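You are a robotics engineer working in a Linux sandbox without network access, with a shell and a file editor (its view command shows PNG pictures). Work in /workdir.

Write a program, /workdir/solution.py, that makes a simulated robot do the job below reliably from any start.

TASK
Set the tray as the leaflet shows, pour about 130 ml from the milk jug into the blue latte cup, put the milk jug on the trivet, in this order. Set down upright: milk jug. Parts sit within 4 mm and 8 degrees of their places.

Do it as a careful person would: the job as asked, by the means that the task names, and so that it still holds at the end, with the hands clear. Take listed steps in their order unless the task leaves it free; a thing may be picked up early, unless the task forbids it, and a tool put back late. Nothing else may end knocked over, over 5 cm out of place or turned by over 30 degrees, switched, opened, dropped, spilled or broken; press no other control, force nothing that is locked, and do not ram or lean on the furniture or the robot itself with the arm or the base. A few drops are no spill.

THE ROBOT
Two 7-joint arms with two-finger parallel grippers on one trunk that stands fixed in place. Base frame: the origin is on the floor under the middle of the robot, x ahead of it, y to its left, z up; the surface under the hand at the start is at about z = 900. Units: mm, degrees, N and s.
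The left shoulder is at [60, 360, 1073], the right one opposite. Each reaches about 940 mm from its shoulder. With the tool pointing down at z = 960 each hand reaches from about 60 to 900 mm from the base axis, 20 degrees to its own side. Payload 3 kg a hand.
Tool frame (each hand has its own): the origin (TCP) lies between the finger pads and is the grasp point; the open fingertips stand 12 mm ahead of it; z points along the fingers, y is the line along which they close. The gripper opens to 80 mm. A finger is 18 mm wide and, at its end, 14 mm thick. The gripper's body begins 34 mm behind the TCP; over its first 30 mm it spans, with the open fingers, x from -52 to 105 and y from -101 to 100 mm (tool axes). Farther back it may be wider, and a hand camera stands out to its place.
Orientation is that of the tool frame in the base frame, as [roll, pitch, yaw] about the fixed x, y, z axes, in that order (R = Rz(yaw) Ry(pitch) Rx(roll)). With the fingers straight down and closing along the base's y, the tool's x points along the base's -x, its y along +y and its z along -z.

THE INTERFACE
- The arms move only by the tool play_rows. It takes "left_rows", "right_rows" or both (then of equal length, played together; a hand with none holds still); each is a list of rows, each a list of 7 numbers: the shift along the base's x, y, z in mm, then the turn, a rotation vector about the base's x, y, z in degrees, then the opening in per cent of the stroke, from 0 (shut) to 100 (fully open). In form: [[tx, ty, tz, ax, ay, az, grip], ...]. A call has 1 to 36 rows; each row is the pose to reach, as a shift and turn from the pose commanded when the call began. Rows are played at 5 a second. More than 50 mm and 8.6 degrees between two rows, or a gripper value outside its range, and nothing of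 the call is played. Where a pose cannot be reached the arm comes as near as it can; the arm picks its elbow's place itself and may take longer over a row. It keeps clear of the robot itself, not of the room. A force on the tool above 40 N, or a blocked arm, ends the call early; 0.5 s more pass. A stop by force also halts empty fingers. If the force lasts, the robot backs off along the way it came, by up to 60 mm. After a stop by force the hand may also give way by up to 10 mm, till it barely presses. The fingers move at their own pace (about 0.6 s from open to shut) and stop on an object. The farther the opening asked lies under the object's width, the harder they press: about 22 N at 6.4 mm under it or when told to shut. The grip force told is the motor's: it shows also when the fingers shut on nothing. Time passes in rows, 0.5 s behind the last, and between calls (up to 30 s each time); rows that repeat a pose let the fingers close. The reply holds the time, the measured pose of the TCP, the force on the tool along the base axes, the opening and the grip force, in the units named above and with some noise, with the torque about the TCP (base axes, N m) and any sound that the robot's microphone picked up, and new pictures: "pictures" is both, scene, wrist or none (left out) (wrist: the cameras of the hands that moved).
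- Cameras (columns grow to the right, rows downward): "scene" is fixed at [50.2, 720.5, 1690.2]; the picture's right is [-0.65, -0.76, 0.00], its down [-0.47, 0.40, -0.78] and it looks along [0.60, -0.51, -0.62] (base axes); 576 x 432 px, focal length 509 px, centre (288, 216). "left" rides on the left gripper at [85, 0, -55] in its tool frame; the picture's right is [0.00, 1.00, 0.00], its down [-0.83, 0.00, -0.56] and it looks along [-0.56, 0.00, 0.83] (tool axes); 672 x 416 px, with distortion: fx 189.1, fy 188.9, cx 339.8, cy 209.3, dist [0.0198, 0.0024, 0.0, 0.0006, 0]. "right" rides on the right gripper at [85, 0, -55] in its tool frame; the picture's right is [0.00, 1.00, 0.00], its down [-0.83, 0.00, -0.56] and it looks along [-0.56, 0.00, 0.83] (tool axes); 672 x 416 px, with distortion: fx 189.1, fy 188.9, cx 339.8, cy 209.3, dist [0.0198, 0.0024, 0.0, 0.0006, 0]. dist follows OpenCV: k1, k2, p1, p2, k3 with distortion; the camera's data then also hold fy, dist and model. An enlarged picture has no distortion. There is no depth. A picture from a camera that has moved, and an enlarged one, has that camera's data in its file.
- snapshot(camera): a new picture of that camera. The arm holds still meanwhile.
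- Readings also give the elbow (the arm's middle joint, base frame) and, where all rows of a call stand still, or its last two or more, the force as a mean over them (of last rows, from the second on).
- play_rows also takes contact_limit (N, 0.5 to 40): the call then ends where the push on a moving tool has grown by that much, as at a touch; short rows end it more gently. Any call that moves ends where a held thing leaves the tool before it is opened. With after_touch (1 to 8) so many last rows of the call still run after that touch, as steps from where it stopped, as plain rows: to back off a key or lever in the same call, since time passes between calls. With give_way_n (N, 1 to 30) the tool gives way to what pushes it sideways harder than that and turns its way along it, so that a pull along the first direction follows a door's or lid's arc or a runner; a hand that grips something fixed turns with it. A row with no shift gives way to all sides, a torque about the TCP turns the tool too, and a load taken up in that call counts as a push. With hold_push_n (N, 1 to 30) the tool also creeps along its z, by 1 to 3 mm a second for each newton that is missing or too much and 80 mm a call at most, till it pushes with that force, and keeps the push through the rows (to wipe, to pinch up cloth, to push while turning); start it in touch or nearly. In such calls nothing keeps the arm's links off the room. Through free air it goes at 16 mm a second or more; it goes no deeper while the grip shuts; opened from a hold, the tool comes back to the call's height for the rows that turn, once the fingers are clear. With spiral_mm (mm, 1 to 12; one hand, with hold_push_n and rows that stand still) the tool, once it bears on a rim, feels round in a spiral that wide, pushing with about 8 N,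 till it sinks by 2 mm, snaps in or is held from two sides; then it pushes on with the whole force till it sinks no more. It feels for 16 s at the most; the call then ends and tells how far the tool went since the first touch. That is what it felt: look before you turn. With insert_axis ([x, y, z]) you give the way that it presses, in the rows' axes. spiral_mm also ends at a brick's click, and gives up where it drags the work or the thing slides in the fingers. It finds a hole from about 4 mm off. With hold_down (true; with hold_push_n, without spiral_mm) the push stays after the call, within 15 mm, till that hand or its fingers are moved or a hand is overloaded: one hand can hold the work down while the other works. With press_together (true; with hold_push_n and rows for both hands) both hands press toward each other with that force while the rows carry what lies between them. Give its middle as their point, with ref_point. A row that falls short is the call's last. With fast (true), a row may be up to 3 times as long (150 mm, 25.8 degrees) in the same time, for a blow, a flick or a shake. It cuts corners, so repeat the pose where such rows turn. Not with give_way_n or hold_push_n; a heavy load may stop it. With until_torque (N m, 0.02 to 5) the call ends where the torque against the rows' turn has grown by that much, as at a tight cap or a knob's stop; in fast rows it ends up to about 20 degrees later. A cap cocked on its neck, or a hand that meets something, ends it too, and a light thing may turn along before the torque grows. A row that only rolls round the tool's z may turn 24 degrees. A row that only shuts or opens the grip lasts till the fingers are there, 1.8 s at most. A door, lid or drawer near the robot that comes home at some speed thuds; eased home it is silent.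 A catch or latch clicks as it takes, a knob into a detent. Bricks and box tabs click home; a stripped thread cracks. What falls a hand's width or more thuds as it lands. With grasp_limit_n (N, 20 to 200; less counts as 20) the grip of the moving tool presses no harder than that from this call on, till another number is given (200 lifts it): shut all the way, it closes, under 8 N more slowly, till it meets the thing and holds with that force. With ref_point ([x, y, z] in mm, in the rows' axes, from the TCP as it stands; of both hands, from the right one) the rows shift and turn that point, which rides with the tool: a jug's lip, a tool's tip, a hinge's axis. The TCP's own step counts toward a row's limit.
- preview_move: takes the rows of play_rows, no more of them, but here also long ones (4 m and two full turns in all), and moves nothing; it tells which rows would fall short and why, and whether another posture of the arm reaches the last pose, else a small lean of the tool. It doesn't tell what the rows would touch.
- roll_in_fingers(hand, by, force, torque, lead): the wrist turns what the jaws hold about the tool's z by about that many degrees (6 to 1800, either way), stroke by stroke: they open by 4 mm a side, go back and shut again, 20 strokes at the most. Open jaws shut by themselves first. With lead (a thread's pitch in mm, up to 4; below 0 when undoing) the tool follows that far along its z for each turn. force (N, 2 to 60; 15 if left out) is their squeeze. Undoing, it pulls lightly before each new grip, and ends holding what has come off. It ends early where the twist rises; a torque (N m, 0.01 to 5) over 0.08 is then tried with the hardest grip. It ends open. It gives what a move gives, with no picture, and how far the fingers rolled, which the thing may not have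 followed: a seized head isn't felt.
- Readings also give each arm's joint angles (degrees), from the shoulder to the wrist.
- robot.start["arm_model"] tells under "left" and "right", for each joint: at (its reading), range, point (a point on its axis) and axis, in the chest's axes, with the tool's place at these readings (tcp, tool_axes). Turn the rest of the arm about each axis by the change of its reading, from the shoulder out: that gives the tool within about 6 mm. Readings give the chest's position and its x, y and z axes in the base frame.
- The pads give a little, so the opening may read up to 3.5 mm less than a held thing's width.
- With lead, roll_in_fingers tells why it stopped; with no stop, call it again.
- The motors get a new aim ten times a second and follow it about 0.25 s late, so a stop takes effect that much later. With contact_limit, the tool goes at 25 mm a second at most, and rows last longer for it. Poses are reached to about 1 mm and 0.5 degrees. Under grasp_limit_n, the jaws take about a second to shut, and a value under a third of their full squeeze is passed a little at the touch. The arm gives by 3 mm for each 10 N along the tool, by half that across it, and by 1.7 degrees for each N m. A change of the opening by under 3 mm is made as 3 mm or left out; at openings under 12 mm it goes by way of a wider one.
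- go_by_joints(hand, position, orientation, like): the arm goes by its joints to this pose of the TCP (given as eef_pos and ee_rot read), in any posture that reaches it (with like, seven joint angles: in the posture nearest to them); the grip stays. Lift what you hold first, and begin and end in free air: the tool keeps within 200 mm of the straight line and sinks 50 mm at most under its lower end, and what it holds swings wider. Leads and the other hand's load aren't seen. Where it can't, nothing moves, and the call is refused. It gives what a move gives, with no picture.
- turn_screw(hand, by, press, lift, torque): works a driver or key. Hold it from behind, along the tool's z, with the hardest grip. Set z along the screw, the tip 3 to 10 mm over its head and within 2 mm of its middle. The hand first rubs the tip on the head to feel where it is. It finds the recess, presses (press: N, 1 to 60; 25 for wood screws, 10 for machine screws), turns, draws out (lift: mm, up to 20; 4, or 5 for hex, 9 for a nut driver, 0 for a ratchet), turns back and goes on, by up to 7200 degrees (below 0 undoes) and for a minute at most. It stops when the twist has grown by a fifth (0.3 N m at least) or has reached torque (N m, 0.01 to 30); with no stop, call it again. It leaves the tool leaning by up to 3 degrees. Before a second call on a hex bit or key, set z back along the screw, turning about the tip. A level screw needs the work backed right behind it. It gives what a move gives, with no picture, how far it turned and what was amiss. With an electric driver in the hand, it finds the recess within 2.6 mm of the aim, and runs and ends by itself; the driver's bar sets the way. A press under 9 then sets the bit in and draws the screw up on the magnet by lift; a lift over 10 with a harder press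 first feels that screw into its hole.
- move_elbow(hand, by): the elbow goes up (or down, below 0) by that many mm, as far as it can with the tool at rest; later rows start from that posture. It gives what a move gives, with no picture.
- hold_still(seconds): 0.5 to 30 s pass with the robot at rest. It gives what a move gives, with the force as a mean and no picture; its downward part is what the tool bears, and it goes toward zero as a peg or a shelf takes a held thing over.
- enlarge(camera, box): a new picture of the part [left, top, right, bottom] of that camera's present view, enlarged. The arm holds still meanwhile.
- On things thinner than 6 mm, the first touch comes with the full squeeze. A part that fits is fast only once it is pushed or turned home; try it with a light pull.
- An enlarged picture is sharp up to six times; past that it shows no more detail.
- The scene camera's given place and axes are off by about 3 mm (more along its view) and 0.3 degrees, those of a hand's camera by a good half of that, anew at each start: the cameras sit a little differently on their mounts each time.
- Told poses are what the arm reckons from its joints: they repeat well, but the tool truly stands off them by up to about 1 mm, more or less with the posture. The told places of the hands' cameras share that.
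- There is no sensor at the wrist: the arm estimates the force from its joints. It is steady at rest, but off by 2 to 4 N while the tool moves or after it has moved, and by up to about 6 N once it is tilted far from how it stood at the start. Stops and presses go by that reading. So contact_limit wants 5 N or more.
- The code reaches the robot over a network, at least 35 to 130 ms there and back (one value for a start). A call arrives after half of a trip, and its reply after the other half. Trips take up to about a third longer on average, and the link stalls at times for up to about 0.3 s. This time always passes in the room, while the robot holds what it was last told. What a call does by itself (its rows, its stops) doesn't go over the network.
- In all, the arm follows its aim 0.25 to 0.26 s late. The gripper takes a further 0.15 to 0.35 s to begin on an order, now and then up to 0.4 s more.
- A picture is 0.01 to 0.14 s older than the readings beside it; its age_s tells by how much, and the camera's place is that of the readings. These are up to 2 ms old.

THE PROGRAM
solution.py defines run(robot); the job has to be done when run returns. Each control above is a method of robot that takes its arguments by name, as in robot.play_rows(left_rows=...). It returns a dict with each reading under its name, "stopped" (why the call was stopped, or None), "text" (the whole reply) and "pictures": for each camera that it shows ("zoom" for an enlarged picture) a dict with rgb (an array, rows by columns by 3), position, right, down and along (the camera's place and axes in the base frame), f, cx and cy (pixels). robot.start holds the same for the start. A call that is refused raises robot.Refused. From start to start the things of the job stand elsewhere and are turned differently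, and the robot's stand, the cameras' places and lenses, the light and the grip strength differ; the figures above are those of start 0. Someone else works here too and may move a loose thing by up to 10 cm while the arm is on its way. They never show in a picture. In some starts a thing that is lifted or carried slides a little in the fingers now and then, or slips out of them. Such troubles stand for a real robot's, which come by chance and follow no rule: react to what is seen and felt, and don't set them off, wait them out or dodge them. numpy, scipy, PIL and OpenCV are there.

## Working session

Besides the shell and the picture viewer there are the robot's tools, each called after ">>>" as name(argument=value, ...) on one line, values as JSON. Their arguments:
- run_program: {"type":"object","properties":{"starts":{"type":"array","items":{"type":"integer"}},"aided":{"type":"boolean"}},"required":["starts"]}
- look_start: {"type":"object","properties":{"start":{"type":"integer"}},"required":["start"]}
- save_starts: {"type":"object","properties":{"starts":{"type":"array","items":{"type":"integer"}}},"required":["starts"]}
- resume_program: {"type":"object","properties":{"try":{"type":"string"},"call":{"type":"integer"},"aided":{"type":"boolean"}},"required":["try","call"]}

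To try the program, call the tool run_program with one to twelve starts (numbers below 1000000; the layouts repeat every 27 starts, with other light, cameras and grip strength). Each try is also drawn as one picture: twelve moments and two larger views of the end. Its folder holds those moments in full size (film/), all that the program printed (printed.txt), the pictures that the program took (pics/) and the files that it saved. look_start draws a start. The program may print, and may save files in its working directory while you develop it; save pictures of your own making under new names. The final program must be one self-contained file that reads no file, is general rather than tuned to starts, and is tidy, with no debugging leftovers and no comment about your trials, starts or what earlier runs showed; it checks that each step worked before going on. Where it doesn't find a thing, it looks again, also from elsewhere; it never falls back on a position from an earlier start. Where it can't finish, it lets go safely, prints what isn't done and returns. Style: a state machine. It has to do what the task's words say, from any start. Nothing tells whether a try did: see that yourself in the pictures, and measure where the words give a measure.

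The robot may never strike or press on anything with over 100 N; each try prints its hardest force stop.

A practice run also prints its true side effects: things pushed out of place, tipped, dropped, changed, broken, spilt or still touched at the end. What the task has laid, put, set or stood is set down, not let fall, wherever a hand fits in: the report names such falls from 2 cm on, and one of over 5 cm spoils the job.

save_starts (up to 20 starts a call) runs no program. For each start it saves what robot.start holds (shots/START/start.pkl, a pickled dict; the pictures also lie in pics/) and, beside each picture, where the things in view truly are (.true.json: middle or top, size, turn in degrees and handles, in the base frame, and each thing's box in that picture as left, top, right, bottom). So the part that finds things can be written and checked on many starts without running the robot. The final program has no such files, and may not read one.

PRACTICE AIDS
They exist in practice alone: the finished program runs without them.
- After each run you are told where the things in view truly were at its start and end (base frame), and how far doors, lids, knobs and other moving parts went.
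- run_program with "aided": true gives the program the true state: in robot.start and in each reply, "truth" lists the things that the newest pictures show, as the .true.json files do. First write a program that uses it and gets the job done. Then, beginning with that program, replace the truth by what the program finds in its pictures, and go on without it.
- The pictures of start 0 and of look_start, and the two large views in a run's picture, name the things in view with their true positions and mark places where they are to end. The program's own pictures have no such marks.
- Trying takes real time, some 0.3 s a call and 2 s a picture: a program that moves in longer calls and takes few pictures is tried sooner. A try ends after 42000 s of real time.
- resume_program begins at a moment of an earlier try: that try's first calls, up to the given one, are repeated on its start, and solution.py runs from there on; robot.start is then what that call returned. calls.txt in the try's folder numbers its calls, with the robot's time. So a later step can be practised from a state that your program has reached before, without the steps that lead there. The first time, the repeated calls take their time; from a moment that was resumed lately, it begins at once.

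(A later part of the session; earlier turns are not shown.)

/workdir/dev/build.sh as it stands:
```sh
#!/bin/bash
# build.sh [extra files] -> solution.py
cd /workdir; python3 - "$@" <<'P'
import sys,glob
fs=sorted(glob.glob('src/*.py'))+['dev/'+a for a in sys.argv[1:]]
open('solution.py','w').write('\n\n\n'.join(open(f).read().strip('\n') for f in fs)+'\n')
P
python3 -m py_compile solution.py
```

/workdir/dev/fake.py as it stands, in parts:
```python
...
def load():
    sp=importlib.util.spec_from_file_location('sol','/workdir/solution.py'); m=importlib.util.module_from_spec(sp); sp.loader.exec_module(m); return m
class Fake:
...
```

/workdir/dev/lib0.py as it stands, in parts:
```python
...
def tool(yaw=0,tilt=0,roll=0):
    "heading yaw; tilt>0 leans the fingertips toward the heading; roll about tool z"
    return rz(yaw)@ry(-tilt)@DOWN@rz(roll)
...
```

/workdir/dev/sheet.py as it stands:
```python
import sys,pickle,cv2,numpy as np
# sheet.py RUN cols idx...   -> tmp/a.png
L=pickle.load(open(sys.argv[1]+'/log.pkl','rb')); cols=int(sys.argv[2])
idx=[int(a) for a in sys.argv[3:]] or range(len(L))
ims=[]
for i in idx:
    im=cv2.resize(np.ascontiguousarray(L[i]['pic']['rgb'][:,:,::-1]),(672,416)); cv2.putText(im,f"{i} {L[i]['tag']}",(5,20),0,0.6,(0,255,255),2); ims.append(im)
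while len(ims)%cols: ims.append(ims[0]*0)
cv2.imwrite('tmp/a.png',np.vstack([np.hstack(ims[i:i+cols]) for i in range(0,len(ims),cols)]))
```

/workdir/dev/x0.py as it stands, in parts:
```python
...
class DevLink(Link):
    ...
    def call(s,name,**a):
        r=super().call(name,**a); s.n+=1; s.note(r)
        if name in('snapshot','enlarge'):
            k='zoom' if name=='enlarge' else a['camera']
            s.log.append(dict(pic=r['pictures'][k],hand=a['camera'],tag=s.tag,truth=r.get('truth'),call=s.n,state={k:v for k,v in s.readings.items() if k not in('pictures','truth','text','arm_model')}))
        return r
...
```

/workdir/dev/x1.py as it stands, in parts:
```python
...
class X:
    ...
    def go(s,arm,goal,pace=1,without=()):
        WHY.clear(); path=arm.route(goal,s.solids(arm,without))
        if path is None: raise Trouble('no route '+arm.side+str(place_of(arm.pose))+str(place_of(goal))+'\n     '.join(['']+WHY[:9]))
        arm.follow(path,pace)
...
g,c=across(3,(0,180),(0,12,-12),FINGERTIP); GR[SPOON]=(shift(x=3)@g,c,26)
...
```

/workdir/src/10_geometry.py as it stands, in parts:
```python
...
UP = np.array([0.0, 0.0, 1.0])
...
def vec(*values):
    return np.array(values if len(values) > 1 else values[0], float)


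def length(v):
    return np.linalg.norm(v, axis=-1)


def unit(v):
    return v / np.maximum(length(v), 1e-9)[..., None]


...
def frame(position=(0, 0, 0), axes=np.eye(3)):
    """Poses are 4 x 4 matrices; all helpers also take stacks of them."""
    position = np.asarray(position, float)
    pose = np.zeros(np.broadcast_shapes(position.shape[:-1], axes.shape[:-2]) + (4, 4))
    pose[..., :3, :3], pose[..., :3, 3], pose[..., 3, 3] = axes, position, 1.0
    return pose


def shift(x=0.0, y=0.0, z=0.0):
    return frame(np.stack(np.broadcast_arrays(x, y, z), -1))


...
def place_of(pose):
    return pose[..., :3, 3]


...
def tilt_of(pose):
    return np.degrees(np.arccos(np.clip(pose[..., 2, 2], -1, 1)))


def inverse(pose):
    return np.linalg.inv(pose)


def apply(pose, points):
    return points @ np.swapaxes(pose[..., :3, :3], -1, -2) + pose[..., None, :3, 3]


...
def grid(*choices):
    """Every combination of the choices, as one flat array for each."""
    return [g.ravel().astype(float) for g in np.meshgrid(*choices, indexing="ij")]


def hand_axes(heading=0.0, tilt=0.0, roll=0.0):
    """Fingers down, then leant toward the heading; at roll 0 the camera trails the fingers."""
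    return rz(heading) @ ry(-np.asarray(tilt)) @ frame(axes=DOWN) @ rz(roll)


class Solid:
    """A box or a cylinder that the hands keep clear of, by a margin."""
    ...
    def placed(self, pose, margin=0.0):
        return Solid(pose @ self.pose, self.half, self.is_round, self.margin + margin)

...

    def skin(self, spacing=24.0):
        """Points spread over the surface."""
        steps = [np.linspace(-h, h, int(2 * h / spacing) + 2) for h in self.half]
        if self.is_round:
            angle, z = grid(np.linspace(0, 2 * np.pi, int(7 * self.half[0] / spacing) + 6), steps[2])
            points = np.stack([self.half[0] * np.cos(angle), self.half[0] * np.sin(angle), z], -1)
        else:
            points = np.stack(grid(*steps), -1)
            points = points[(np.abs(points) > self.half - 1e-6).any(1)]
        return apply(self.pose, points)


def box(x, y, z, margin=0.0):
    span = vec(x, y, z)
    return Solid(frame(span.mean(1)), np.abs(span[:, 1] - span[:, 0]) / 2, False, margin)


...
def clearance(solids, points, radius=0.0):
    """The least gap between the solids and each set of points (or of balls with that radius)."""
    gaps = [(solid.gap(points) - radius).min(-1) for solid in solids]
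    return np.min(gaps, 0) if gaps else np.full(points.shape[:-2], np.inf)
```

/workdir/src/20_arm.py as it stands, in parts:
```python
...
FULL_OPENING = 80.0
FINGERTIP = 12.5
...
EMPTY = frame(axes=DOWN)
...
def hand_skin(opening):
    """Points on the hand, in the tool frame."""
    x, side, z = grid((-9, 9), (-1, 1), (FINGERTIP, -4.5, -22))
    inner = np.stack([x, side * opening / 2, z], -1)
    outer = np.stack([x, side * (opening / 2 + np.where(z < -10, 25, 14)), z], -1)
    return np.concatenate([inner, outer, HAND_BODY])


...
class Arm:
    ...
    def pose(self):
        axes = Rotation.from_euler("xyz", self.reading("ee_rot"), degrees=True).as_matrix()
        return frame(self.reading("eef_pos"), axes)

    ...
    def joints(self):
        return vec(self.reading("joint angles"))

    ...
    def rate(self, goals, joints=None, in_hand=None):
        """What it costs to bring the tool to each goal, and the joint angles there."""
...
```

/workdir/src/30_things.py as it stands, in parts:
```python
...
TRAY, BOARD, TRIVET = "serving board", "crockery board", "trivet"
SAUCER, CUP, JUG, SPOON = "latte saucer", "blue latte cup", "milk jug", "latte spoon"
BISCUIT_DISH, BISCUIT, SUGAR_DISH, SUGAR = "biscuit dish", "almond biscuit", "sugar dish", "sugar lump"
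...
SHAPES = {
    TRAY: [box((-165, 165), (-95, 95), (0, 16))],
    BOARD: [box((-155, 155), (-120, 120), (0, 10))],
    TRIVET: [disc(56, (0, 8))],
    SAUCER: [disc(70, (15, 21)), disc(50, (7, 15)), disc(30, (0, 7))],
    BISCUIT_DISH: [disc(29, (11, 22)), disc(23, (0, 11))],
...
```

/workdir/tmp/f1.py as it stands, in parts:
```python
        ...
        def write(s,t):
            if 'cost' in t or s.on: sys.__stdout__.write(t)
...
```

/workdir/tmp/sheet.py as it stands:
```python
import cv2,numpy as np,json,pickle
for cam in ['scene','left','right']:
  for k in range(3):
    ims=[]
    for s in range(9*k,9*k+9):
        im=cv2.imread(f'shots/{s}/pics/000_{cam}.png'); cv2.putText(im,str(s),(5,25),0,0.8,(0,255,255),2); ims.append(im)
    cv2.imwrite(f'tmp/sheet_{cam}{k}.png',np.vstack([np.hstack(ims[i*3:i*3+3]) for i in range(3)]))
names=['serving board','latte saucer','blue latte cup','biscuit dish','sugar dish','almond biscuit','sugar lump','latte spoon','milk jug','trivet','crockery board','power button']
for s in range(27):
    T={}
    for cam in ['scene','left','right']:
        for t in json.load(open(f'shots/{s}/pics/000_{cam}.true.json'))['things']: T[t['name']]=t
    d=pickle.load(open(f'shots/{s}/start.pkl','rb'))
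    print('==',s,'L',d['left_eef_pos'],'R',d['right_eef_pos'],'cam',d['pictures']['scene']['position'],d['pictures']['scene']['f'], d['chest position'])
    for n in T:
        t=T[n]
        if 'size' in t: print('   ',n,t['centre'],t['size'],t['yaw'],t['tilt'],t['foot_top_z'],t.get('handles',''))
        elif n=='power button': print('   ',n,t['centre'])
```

>>> resume_program(try="011_start0", call=123, aided=true)

```text
start 0: the program ran to its end; ended at 230 s after 74 calls; force stops 0; side effects: milk jug is still touched; picture: runs/012_start0/film.png
truly, at the start (base frame, mm): serving board middle [594.0, 74.0, 908.0], turned -93.0 degrees; latte saucer middle [707.0, -218.0, 920.0], turned 81.0 degrees; blue latte cup middle [776.0, 134.0, 932.0], turned 110.0 degrees; biscuit dish middle [632.0, -361.0, 921.0], turned 99.0 degrees; sugar dish middle [577.0, -161.0, 919.0], turned -8.0 degrees; almond biscuit middle [615.0, -464.0, 916.0], turned -100.0 degrees; sugar lump middle [725.0, -440.0, 918.0], turned -141.0 degrees; latte spoon middle [553.0, -261.0, 923.0], turned -90.0 degrees; milk jug middle [765.0, -13.0, 955.0], turned -118.0 degrees; trivet middle [898.0, -185.0, 904.0], turned -176.0 degrees; crockery board middle [635.0, -302.0, 909.0], turned -90.0 degrees; power button middle [902.0, 174.0, 1192.0], slid to -0.0 (shut 0.0, open 2.0); dose dial middle [893.0, 131.0, 1176.0], turned to 60.0 degrees (shut 0.0, open 60.0); grind button middle [896.0, 174.0, 1168.0], slid to -0.0 (shut 0.0, open 2.0)
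truly, at the end (base frame, mm): serving board middle [598.0, 72.0, 908.0], turned -94.0 degrees; latte saucer middle [603.0, 149.0, 921.0], turned 129.0 degrees; blue latte cup middle [607.0, 161.0, 951.0], turned 86.0 degrees; sugar dish middle [623.0, -53.0, 920.0], turned 26.0 degrees; sugar lump middle [622.0, -53.0, 927.0], turned -94.0 degrees; latte spoon middle [541.0, -4.0, 915.0], turned -94.0 degrees; milk jug middle [515.0, 127.0, 1050.0], turned -170.0 degrees; trivet middle [898.0, -185.0, 904.0], turned -176.0 degrees; top coffee cabinet drawer middle [705.0, 50.0, 771.0], slid to 0.0 (shut 0.0, open 475.0); dose dial middle [893.0, 131.0, 1176.0], turned to 60.0 degrees (shut 0.0, open 60.0)
truly, parts that move: power button slides from 0 (shut) to 2 (open) mm: -0 at the start, -0 to -0 on the way, -0 at the end; dose dial turns from 0 (shut) to 60 (open) degrees: 60 at the start, 60 to 60 on the way, 60 at the end; grind button slides from 0 (shut) to 2 (open) mm: -0 at the start, -0 to -0 on the way, -0 at the end; top coffee cabinet drawer slides from 0 (shut) to 475 (open) mm: 0 at the start, 0 to 0 on the way, 0 at the end; steam wand turns from 0 (shut) to 45 (open) degrees: -0 at the start, -0 to -0 on the way, -0 at the end; two-cup button slides from 0 (shut) to 2 (open) mm: -0 at the start, -0 to -0 on the way, -0 at the end; second coffee cabinet drawer slides from 0 (shut) to 475 (open) mm: 0 at the start, 0 to 0 on the way, 0 at the end; one-cup button slides from 0 (shut) to 2 (open) mm: -0 at the start, -0 to -0 on the way, -0 at the end
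5] milk jug [498.0, 126.0, 1006.0] yaw -169.0 tilt 32 z [924.0, 1088.0] t=193.6 n=29 p=[462.6, 109.9, 1067.0] F=[0.7, 0.8, -3.7] M=[-0.01, 0.16, 0.0] o=2.9 g=22.1 q=[ -5.  15.  41. 126. 101.  66.  68.]
33 lip [ 581.2  139.2 1015.5] milk jug [497.0, 123.0, 1007.0] yaw -170.0 tilt 35 z [923.0, 1090.0] t=196.2 n=33 p=[464.2, 108.4, 1069.7] F=[0.9, 1.3, -3.4] M=[-0.04, 0.13, 0.15] o=2.9 g=22.6 q=[ -5.  15.  41. 126. 101.  66.  72.]
36 lip [ 581.2  139.2 1012.5] milk jug [497.0, 125.0, 1008.0] yaw -169.0 tilt 38 z [923.0, 1092.0] t=198.9 n=37 p=[467.8, 110.6, 1072.4] F=[1.3, 1.0, -4.3] M=[-0.14, -0.02, 0.05] o=2.9 g=22.6 q=[ -5.  15.  41. 124. 100.  66.  75.]
39 lip [ 581.2  139.2 1008.5] milk jug [497.0, 123.0, 1009.0] yaw -170.0 tilt 41 z [924.0, 1094.0] t=201.5 n=41 p=[470.6, 109.7, 1075.4] F=[1.4, 1.5, -4.1] M=[-0.23, 0.04, 0.06] o=2.9 g=21.9 q=[ -5.  15.  41. 124. 100.  66.  79.]
42 lip [ 581.2  139.2 1005.5] milk jug [497.0, 125.0, 1011.0] yaw -170.0 tilt 44 z [925.0, 1097.0] t=204.2 n=45 p=[474.7, 112.1, 1078.1] F=[1.1, 1.2, -3.8] M=[-0.1, 0.1, 0.05] o=2.9 g=22.3 q=[ -5.  16.  41. 123. 100.  66.  82.]
45 lip [ 581.2  139.2 1003.5] milk jug [497.0, 124.0, 1013.0] yaw -170.0 tilt 47 z [926.0, 1099.0] t=206.8 n=49 p=[477.7, 111.3, 1081.5] F=[0.0, 1.6, -4.0] M=[-0.08, 0.12, -0.06] o=2.9 g=22.1 q=[ -5.  16.  41. 123.  99.  66.  86.]
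48 lip [ 581.2  139.2 1002.5] milk jug [498.0, 125.0, 1016.0] yaw -169.0 tilt 50 z [929.0, 1103.0] t=209.5 n=53 p=[482.7, 112.5, 1085.8] F=[0.5, 1.0, -3.3] M=[-0.19, -0.06, -0.05] o=2.9 g=21.8 q=[ -5.  16.  40. 122.  99.  66.  90.]
51 lip [ 581.2  139.2 1001.5] milk jug [499.0, 125.0, 1020.0] yaw -169.0 tilt 53 z [933.0, 1106.0] t=212.1 n=57 p=[486.9, 113.5, 1090.2] F=[0.7, 1.1, -4.1] M=[-0.01, -0.11, -0.1] o=2.9 g=22.1 q=[ -5.  16.  40. 121.  98.  66.  93.]
54 lip [ 581.2  139.2 1000.5] milk jug [501.0, 125.0, 1023.0] yaw -169.0 tilt 55 z [937.0, 1109.0] t=214.8 n=61 p=[492.2, 113.8, 1094.6] F=[1.8, 0.9, -3.8] M=[-0.05, -0.01, 0.08] o=2.9 g=22.0 q=[ -5.  17.  40. 120.  98.  66.  97.]
57 lip [581.2 139.2 999.5] milk jug [501.0, 125.0, 1026.0] yaw -170.0 tilt 59 z [940.0, 1111.0] t=217.5 n=65 p=[496.1, 115.7, 1097.4] F=[1.4, 1.2, -3.4] M=[0.06, -0.11, 0.07] o=2.9 g=22.2 q=[ -5.  17.  40. 119.  98.  66. 100.]
60 lip [581.2 139.2 998.5] milk jug [503.0, 124.0, 1030.0] yaw -169.0 tilt 61 z [945.0, 1114.0] t=220.2 n=69 p=[501.9, 115.0, 1101.5] F=[0.2, 1.2, -3.9] M=[0.01, -0.1, -0.02] o=2.9 g=22.2 q=[ -5.  18.  40. 118.  96.  66. 104.]
```

```bash
cd /workdir; head -12 runs/012_start0/printed.txt | cut -c1-250; python3 -c "
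import pickle
L=pickle.load(open('runs/012_start0/log.pkl','rb')); print([(i,e['hand'][0],e['tag']) for i,e in enumerate(L)])"; python3 dev/sheet.py runs/012_start0 3 3 5 7 9 12 22 26 32 34
```

```text
['serving board', 'latte saucer', 'blue latte cup', 'biscuit dish', 'sugar dish', 'almond biscuit', 'sugar lump', 'latte spoon', 'milk jug', 'trivet']
milk jug right cost 0.27 [ 12.  41.  17.  70. -12.  71. -33.] [23. 38.  8. 73. -6. 69. 29.] gaps 74.7 41.2 tilts 0.0 0.0
 shut t=162.8 n=7 p=[739.2, -61.4, 1005.0] F=[0.2, 0.9, 0.3] M=[-0.19, 0.07, -0.17] o=17.9 g=22.5 q=[ 13.  40.  16.  70. -11.  70. -33.]
t=167.4 n=8 p=[705.5, -7.4, 1005.0] F=[0.3, -1.1, 0.0] M=[0.2, -0.02, -0.01] o=17.9 g=22.0 q=[24. 38.  7. 72. -5. 70. 29.]
milk jug [760.0, -5.0, 955.0] yaw -178.0 tilt 0 z [900.0, 1010.0] [769.2  -5.1 900. ]
t=175.2 n=13 p=[697.9, -61.0, 988.5] F=[0.5, 1.2, 2.2] M=[-0.21, -0.1, 0.16] o=15.8 g=0.1 q=[-12.  41.  26.  97.  81.  72.  46.]
 shut False t=180.2 n=17 p=[696.7, -16.4, 988.2] F=[0.9, 0.2, 3.6] M=[-0.06, -0.43, 0.11] o=3.2 g=21.5 q=[-8. 43. 28. 95. 83. 68. 45.]
milk jug [759.0, -5.0, 972.0] yaw -178.0 tilt 3 z [914.0, 1031.0] t=181.7 n=20 p=[696.2, -16.2, 1007.2] F=[1.3, 0.1, -4.4] M=[0.03, 0.31, 0.16] o=2.9 g=22.5 q=[-9. 41. 28. 95. 83. 69. 47.]
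milk jug [516.0, 128.0, 1060.0] yaw -170.0 tilt 2 z [1003.0, 1117.0] t=187.9 n=22 p=[454.9, 107.6, 1094.3] F=[0.4, 0.4, -3.1] M=[-0.17, 0.3, 0.03] o=2.9 g=21.7 q=[ -5.   9.  41. 127. 103.  67.  41.]
calls 25
30 lip [ 581.2  139.2 1019.5] milk jug [498.0, 126.0, 1006.0] yaw -169.0 tilt 32 z [924.0, 1088.0] t=193.6 n=29 p=[462.6, 109.9, 1067.0] F=[0.7, 0.8, -3.7] M=[-0.01, 0.16, 0.0] o=2.9 g=22.1 q=[ -5.  15.  41. 126. 101.  66.  68.]
33 lip [ 581.2  139.2 1015.5] milk jug [497.0, 123.0, 1007.0] yaw -170.0 tilt 35 z [923.0, 1090.0] t=196.2 n=33 p=[464.2, 108.4, 1069.7] F=[0.9, 1.3, -3.4] M=[-0.04, 0.13, 0.15] o=2.9 g=22.6 q=[ -5.  15.  41. 126. 101.  66.  72.]
[(0, 'l', ''), (1, 'r', ''), (2, 's', ''), (3, 'r', 'jug before'), (4, 'r', 'jug turned'), (5, 'r', 'jug pre'), (6, 'r', 'jug shut'), (7, 'r', 'jug up'), (8, 'l', 'cup empty'), (9, 'r', 'at cup'), (10, 'l', 'at cup'), (11, 'l', 'pour 30'), (12, 'r', 'pour 30'), (13, 'l', 'pour 33'), (14, 'r', 'pour 33'), (15, 'l', 'pour 36'), (16, 'r', 'pour 36'), (17, 'l', 'pour 39'), (18, 'r', 'pour 39'), (19, 'l', 'pour 42'), (20, 'r', 'pour 42'), (21, 'l', 'pour 45'), (22, 'r', 'pour 45'), (23, 'l', 'pour 48'), (24, 'r', 'pour 48'), (25, 'l', 'pour 51'), (26, 'r', 'pour 51'), (27, 'l', 'pour 54'), (28, 'r', 'pour 54'), (29, 'l', 'pour 57'), (30, 'r', 'pour 57'), (31, 'l', 'pour 60'), (32, 'r', 'pour 60'), (33, 'l', 'wait'), (34, 'r', 'after'), (35, 'l', 'cup full')]
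```

View /workdir/tmp/a.png

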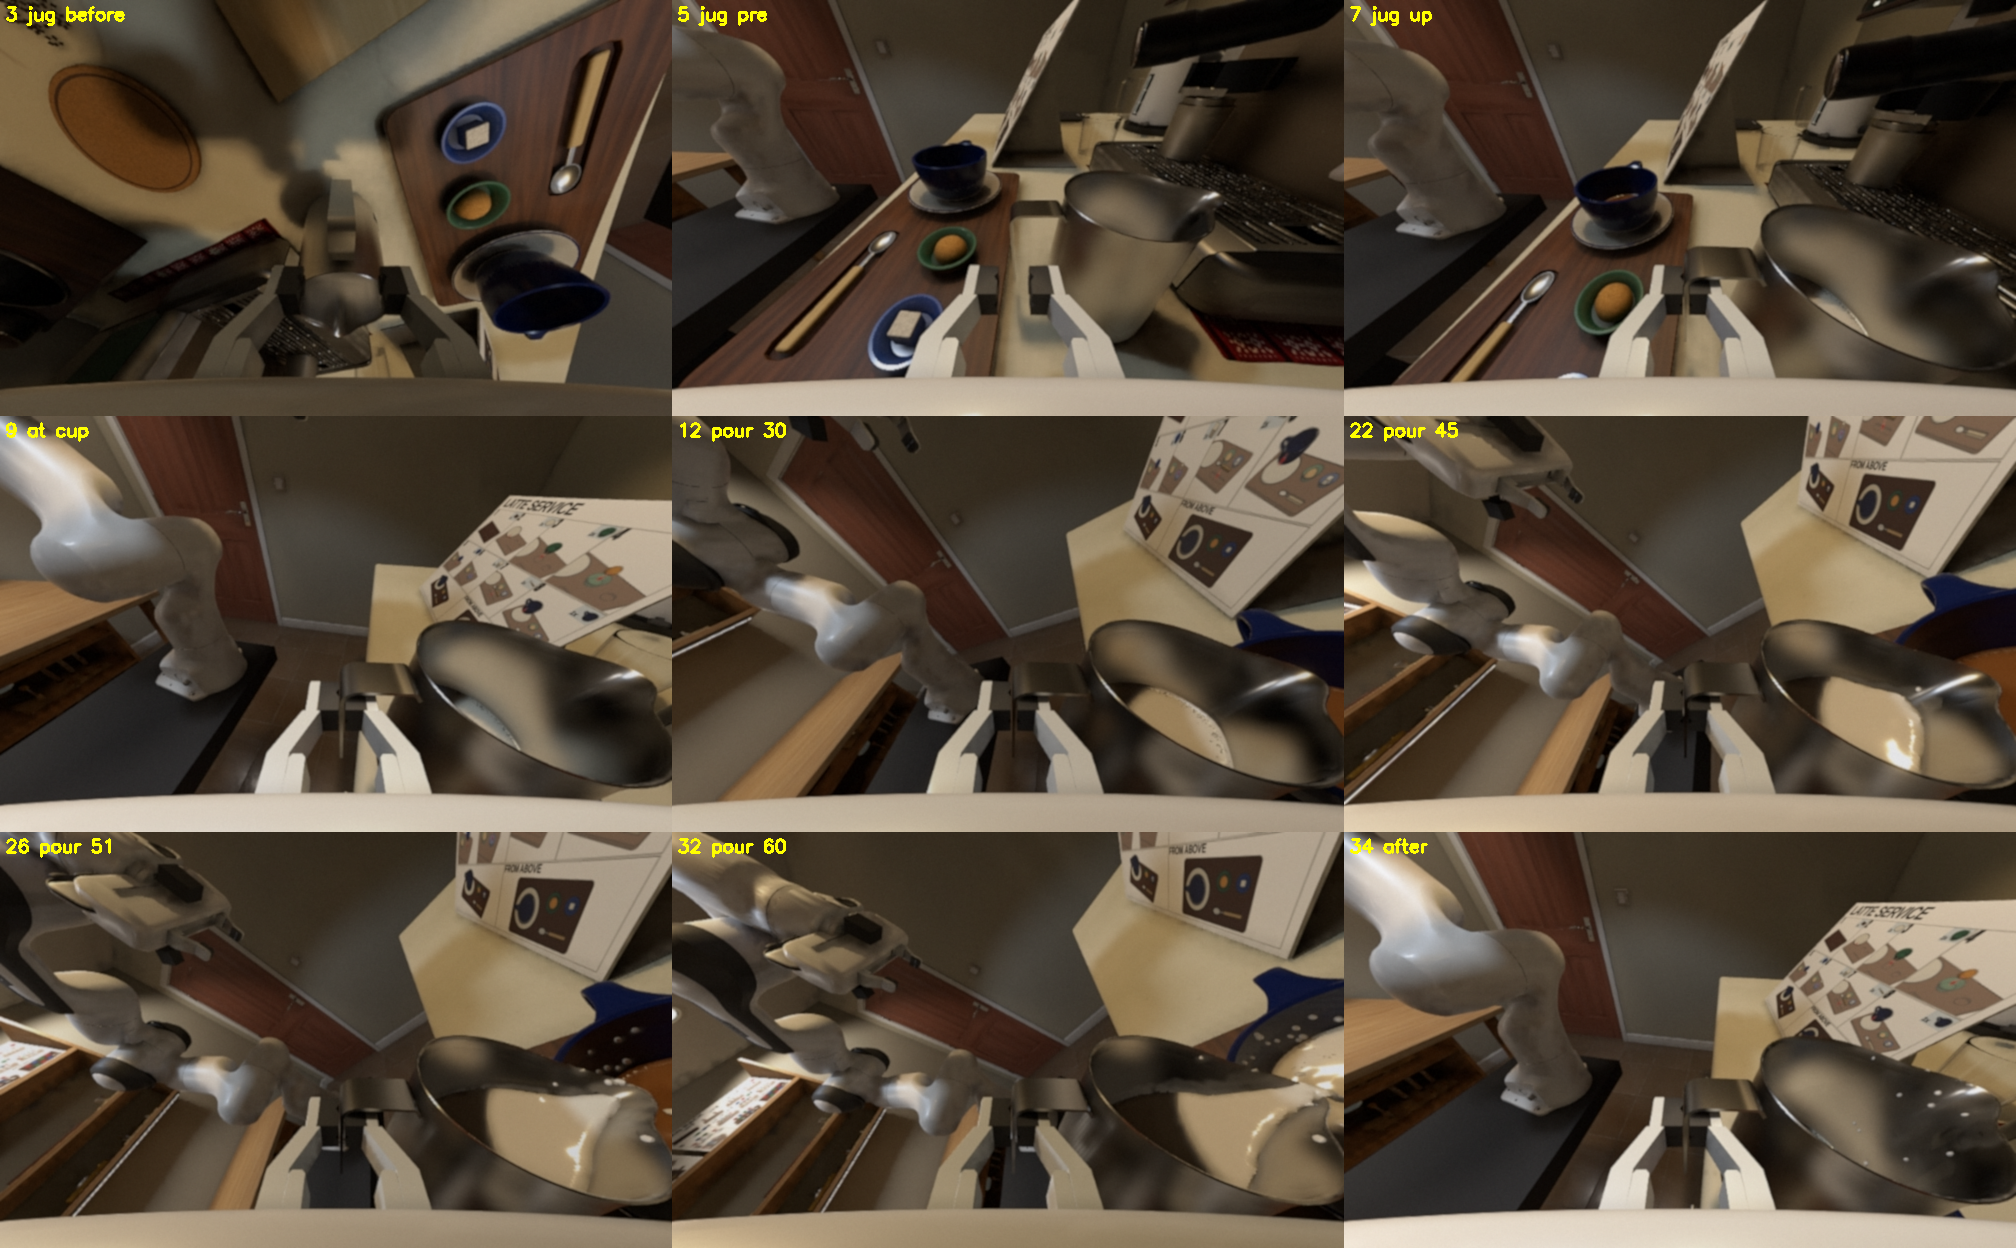

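```bash
cd /workdir; python3 dev/sheet.py runs/012_start0 3 8 21 23 25 27 29 31 33 35
```

```text
(no output)
```

View /workdir/tmp/a.png

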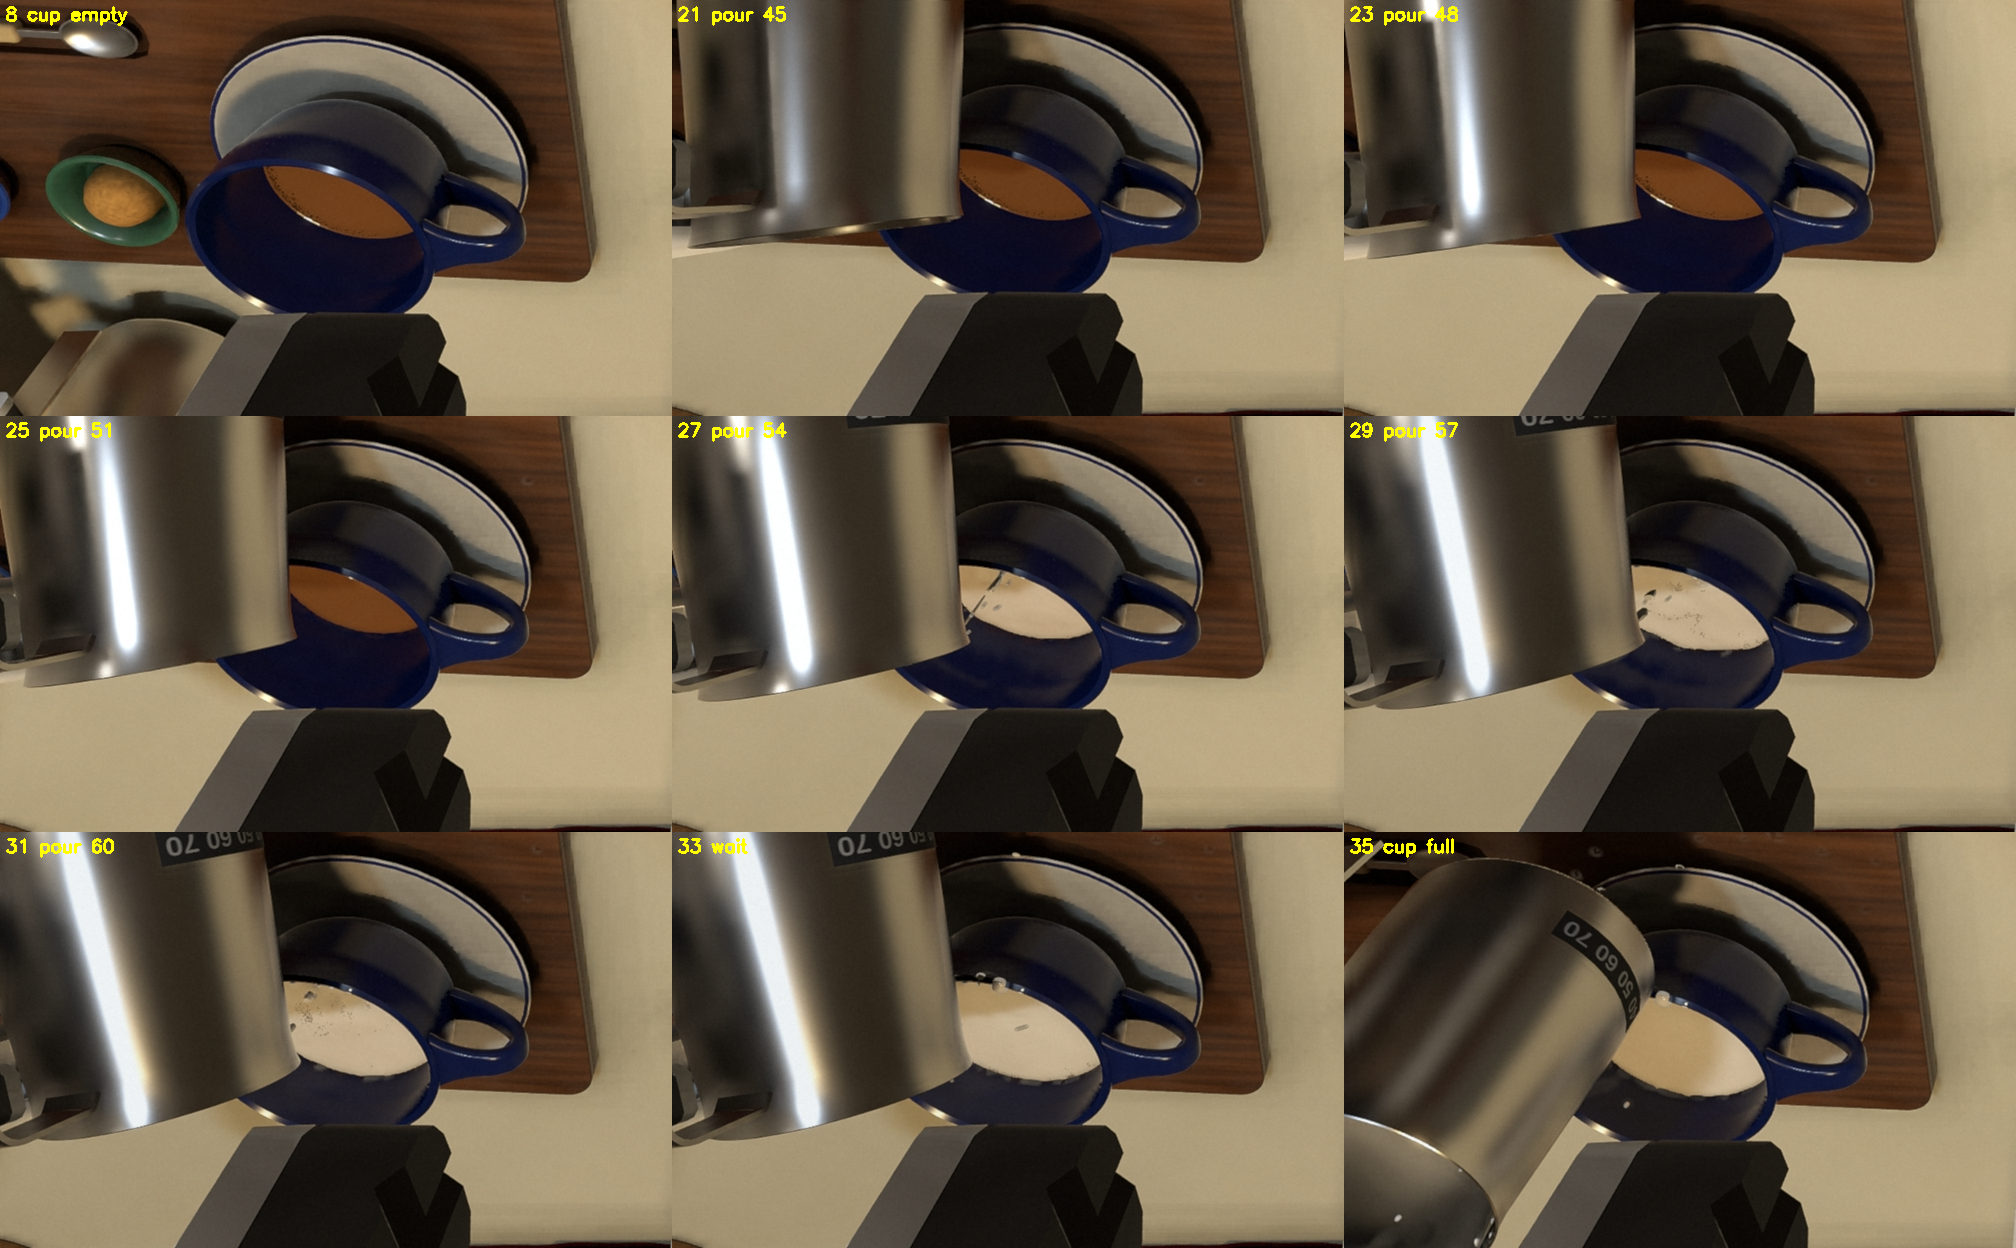

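```bash
cd /workdir
cat > src/40_views.py <<'E'
# ---------------------------------------------------------------- pictures

def camera_pose(picture):
    return frame(picture["position"], vec(picture["right"], picture["down"], picture["along"]).T)


def hand_solids(opening):
    """What of a hand can hide things from its own camera, in the tool frame."""
    solids = [box((-25, 25), (-101, 101), (-34, -56))]
    for side in (-1, 1):
        inner = side * (opening / 2 - 1)
        solids += [box((-10, 10), (inner, inner + side * 16), (-5, FINGERTIP + 1)),
                   box((-12, 12), (inner, inner + side * 28), (-34, -5))]
    return solids


class View:
    """An enlarged picture from a hand's camera."""

    def __init__(self, picture, offset, tool, opening):
        self.rgb = np.asarray(picture["rgb"], np.float32)
        self.camera = frame(tool[:3, :3] @ offset) @ camera_pose(picture)
        self.eye = place_of(self.camera)
        self.focal, self.middle = picture["f"], vec(picture["cx"], picture["cy"]) - 0.5
        self.tool, self.opening = tool, opening
        self.blinds = [solid.placed(tool) for solid in hand_solids(opening)]
        self.blurred = {}

    def project(self, points):
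        local = (points - self.eye) @ self.camera[:3, :3]
        return self.middle + self.focal * local[..., :2] / np.maximum(local[..., 2:], 1)

    def scale(self, point):
        """Pixels to the millimetre at that point."""
        return self.focal / max((point - self.eye) @ self.camera[:3, 2], 1)

    def inside(self, pixels, border=2):
        return ((pixels > border) & (pixels < vec(self.rgb.shape[1::-1]) - 1 - border)).all(-1)

    def shows(self, points, solids=()):
        """Which of the points lie in the picture with nothing in front of them."""
        seen = self.inside(self.project(points))
        for solid in [*self.blinds, *solids]:
            seen &= ~solid.blocks(self.eye, points)
        return seen

    def colours(self, pixels, blur=1.0):
        blur = 2 ** (round(2 * np.log2(max(blur, 0.7))) / 2)
        if blur not in self.blurred:
            self.blurred[blur] = cv2.GaussianBlur(self.rgb, (0, 0), blur)
        where = pixels.reshape(-1, pixels.shape[-2], 2).astype(np.float32)
        found = cv2.remap(self.blurred[blur], where, None, cv2.INTER_LINEAR, borderMode=cv2.BORDER_REPLICATE)
        return found.reshape(pixels.shape[:-1] + (3,))


class Camera:
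    """The camera on one hand."""

    def __init__(self, arm, picture):
        self.arm = arm
        self.mount = inverse(arm.pose) @ camera_pose(picture)
        self.focal, self.middle = picture["f"], vec(picture["cx"], picture["cy"])
        self.bulge = picture.get("dist", [0])[0]
        self.size = vec(np.shape(picture["rgb"])[1::-1])
        self.offset = np.zeros(3)

    def view(self, points):
        """A new picture, enlarged so that the points just fit in."""
        local = apply(inverse(self.arm.pose @ self.mount), points)
        slopes = local[:, :2] / np.maximum(local[:, 2:], 1)
        pixels = self.middle + self.focal * slopes * (1 + self.bulge * length(slopes)[:, None] ** 2)
        low, high = np.clip(pixels.min(0), 0, self.size), np.clip(pixels.max(0), 0, self.size)
        half = self.size / 2 * np.clip(((high - low) / self.size).max(), 1 / 6, 1)
        centre = np.clip((low + high) / 2, half, self.size - half)
        corners = np.concatenate([centre - half, centre + half]).round().astype(int)
        picture = self.arm.link.call("enlarge", camera=self.arm.side, box=corners.tolist())["pictures"]["zoom"]
        return View(picture, self.offset, self.arm.pose, self.arm.opening)

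    def stands(self, eye, points, solids):
        """Free tool poses, the easiest first, with the camera near the eye and the points clear of the fingers."""
        spin, heading, tilt, back, rise = grid(range(0, 360, 30), range(0, 360, 60), (0, 15, 30), (0, 70, 150), (0, 60))
        keep = (tilt > 0) | (heading == 0)
        inward = unit((self.arm.kinematics.points[0] - eye) * (1, 1, 0))
        axes = hand_axes(heading, tilt, spin + heading)[keep]
        eyes = eye + back[keep, None] * inward + rise[keep, None] * UP
        tools = frame(eyes) @ axes @ frame(-place_of(self.mount))
        rays = (points - eyes[:, None]) @ axes[:, :3, :3]
        ahead = np.degrees(np.arctan2(-rays[..., 0], rays[..., 2]))
        aside = np.degrees(np.arcsin(unit(rays)[..., 1]))
        outside = np.maximum(np.maximum(-8 - ahead, ahead - 45), np.abs(aside) - 45).max(1)
        cost = np.maximum(outside, -6) / 12 + (back / 200 + rise / 200 + tilt / 150)[keep]
        best = np.argsort(cost)[:240]
        best = best[clearance(solids, apply(tools[best], hand_skin(FULL_OPENING))) > 8][:90]
        if len(best) == 0:
            return []
        cost = cost[best] + self.arm.rate(tools[best])[0]
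        return [tools[best[i]] for i in np.argsort(cost) if np.isfinite(cost[i])]
E
python3 - <<'E'
s=open('/workdir/src/10_geometry.py').read()
s=s.replace('''    def skin(self, spacing=24.0):''','''    def blocks(self, eye, points):
        """Whether the solid stands between the eye and each point."""
        start = (eye - place_of(self.pose)) @ self.pose[:3, :3]
        ray = (points - eye) @ self.pose[:3, :3] + 1e-9
        crossings = np.stack([(-self.half - start) / ray, (self.half - start) / ray])
        enter, leave = crossings.min(0).max(-1), crossings.max(0).min(-1)
        if self.is_round:
            flat = (ray[..., :2] ** 2).sum(-1)
            nearest = -ray[..., :2] @ start[:2] / flat
            chord = np.sqrt(np.maximum(nearest ** 2 + (self.half[0] ** 2 - start[:2] @ start[:2]) / flat, 0))
            enter, leave = np.maximum(enter, nearest - chord), np.minimum(leave, nearest + chord)
        return np.maximum(enter, 0) < np.minimum(leave, 0.995)

    def skin(self, spacing=24.0):''')
open('/workdir/src/10_geometry.py','w').write(s)
s=open('/workdir/dev/x0.py').read()
s=s.replace("s.log.append(dict(pic=r['pictures'][k],","s.log.append(dict(pic={**r['pictures'][k],'rgb':None,'png':cv2.imencode('.png',r['pictures'][k]['rgb'])[1]} if r['pictures'][k] else None,")
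open('/workdir/dev/x0.py','w').write(s)
E
cat > dev/x3.py <<'E'
def ball(P,r): return vec(P)+np.concatenate([np.eye(3),-np.eye(3)])*r
def around(P,n,m): return np.concatenate([apply(P,Solid(q.pose,q.half+m,q.is_round).skin(40)) for q in SHAPES[n]])
def area(c,dx,dy,z=915): return np.stack(grid((c[0]-dx,c[0]+dx),(c[1]-dy,c[1]+dy),(z,)),-1)
def station(x,cam,eye,pts):
    arm=cam.arm
    for T in cam.stands(vec(eye),pts,x.solids(arm))[:5]:
        try: x.go(arm,T); print(arm.side,'eye',vec(eye),place_of(arm.pose@cam.mount),'tilt %.0f'%tilt_of(arm.pose@EMPTY),arm.joints.round()); return
        except Trouble as e: print(str(e)[:100])
    print('NO STATION',arm.side,eye)
def main(link):
    x=X(link); C={h:Camera(x.arms[h],link.robot.start['pictures'][h]) for h in('left','right')}; L,R=C['left'],C['right']
    def shot(c,pts,tag): link.tag=tag; return c.view(pts)
    def fingers(c): shot(c,apply(c.arm.pose,np.stack(grid((-12,12),(-68,68),(-12,18)),-1)),'fingers')
    x.go(L.arm,shift(400,300,1290)@EMPTY); x.go(R.arm,shift(400,-120,1290)@EMPTY)
    for c in(L,R): shot(c,area((560,170),260,330),'wide'); fingers(c)
    t=place_of(x.P[TRAY]); pts=area(t+vec(70,0,0),170,170)
    station(x,L,t+vec(-40,150,440),pts); station(x,R,t+vec(-40,-230,440),pts)
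    for c in(L,R):
        shot(c,around(x.P[TRAY],TRAY,15),TRAY); shot(c,area(t+vec(190,-10,0),110,200,950),'back'); fingers(c)
        for n in(CUP,JUG): shot(c,around(x.P[n],n,12),n)
    b=t+vec(40,-370,0); pts=area(b,170,210)
    station(x,R,b+vec(-110,-200,400),pts); station(x,L,b+vec(-110,200,400),pts)
    for c in(L,R):
        for dy in(-110,110): shot(c,area(b+vec(0,dy,0),190,135),'tile')
        shot(c,area(t+vec(290,-270,0),130,150),'tile3')
        for n in(SAUCER,BISCUIT_DISH,SUGAR_DISH,BISCUIT,SUGAR,SPOON,TRIVET): shot(c,around(x.P[n],n,12),n)
        fingers(c)
    link.tag='truth'
    print([(n,link.T[n]['centre']) for n in(BOARD,'power button','service leaflet') if n in link.T])
E
dev/build.sh x0.py x1.py x3.py; cat > tmp/f3.py <<'E'
import sys,time; sys.path.insert(0,'dev')
from fake import *
S=load(); S.View=lambda *a:None
for n in sys.argv[1:]:
    t=time.time(); print('==',n); r=Fake(S,int(n)); link=S.DevLink(r); S.main(link); print('cpu %.1f'%(time.time()-t))
E
python3 tmp/f3.py 0 2 7 16 | sed 's/np.float64//g' | cut -c1-200
```

```text
== 0
left eye [ 554.  224. 1340.] [ 554.  224. 1340.] tilt 0 [ 24.  -2.  -0.  89.  -0.  93. -66.]
right eye [ 554. -156. 1340.] [ 554.  -156.  1340.1] tilt 15 [ 8. 15. 10. 69. 12. 99. 19.]
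right eye [ 524. -496. 1300.] [ 524.  -495.9 1360. ] tilt 15 [-13.  11.  -5.  70.  12. 110. -15.]
left eye [ 524.  -96. 1300.] [ 524.  -96. 1360.] tilt 30 [  39.   -1.   14.   97.  -26.   67. -119.]
[('crockery board', [635.0, -302.0, 909.0]), ('power button', [902.0, 174.0, 1192.0])]
cpu 0.9
== 2
left eye [ 405.  364. 1340.] [ 405.  364. 1340.] tilt 0 [ 30. -35. -11. 120.  -6.  95. -70.]
right eye [ 405.  -16. 1340.] [ 405.   -16.1 1340. ] tilt 15 [21. -2. 13. 91. 15. 89. 34.]
right eye [ 375. -356. 1300.] [ 375.1 -356.  1360. ] tilt 15 [  8. -23.  -9. 108.  10. 102.   1.]
left eye [ 375.   44. 1300.] [ 375.   44. 1360.] tilt 0 [ 40.  -6.  11.  91.   1.  95. -39.]
[('power button', [752.0, 324.0, 1192.0])]
cpu 0.9
== 7
left eye [ 553.  214. 1340.] [ 553.  214. 1340.] tilt 0 [ 30.  -1.  -5.  88.  -0.  93. -65.]
right eye [ 553. -166. 1340.] [ 553. -166. 1340.] tilt 15 [11. 14.  5. 70. 13. 99. 18.]
right eye [ 523. -506. 1300.] [ 523. -506. 1360.] tilt 15 [-10.  11. -10.  69.  12. 111. -16.]
left eye [ 523. -106. 1300.] [ 523. -106. 1360.] tilt 30 [  45.    1.   10.   96.  -26.   68. -119.]
[('crockery board', [630.0, -295.0, 909.0])]
cpu 0.9
== 16
left eye [ 615.  410. 1340.] [ 615.  410. 1340.] tilt 0 [ 12.   1.  -9.  85.   0.  93. -86.]
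right eye [ 615.   30. 1340.] [ 557.8  -10.2 1340. ] tilt 15 [ 29.  16.  14.  68.   1.  83. -48.]
right eye [ 585. -310. 1300.] [ 585. -310. 1360.] tilt 15 [  6.  20.  -7.  58.  16. 110.   4.]
left eye [ 585.   90. 1300.] [ 585.   90. 1360.] tilt 0 [ 31.  22.   5.  53.  -2. 105. -55.]
[]
cpu 1.0
```

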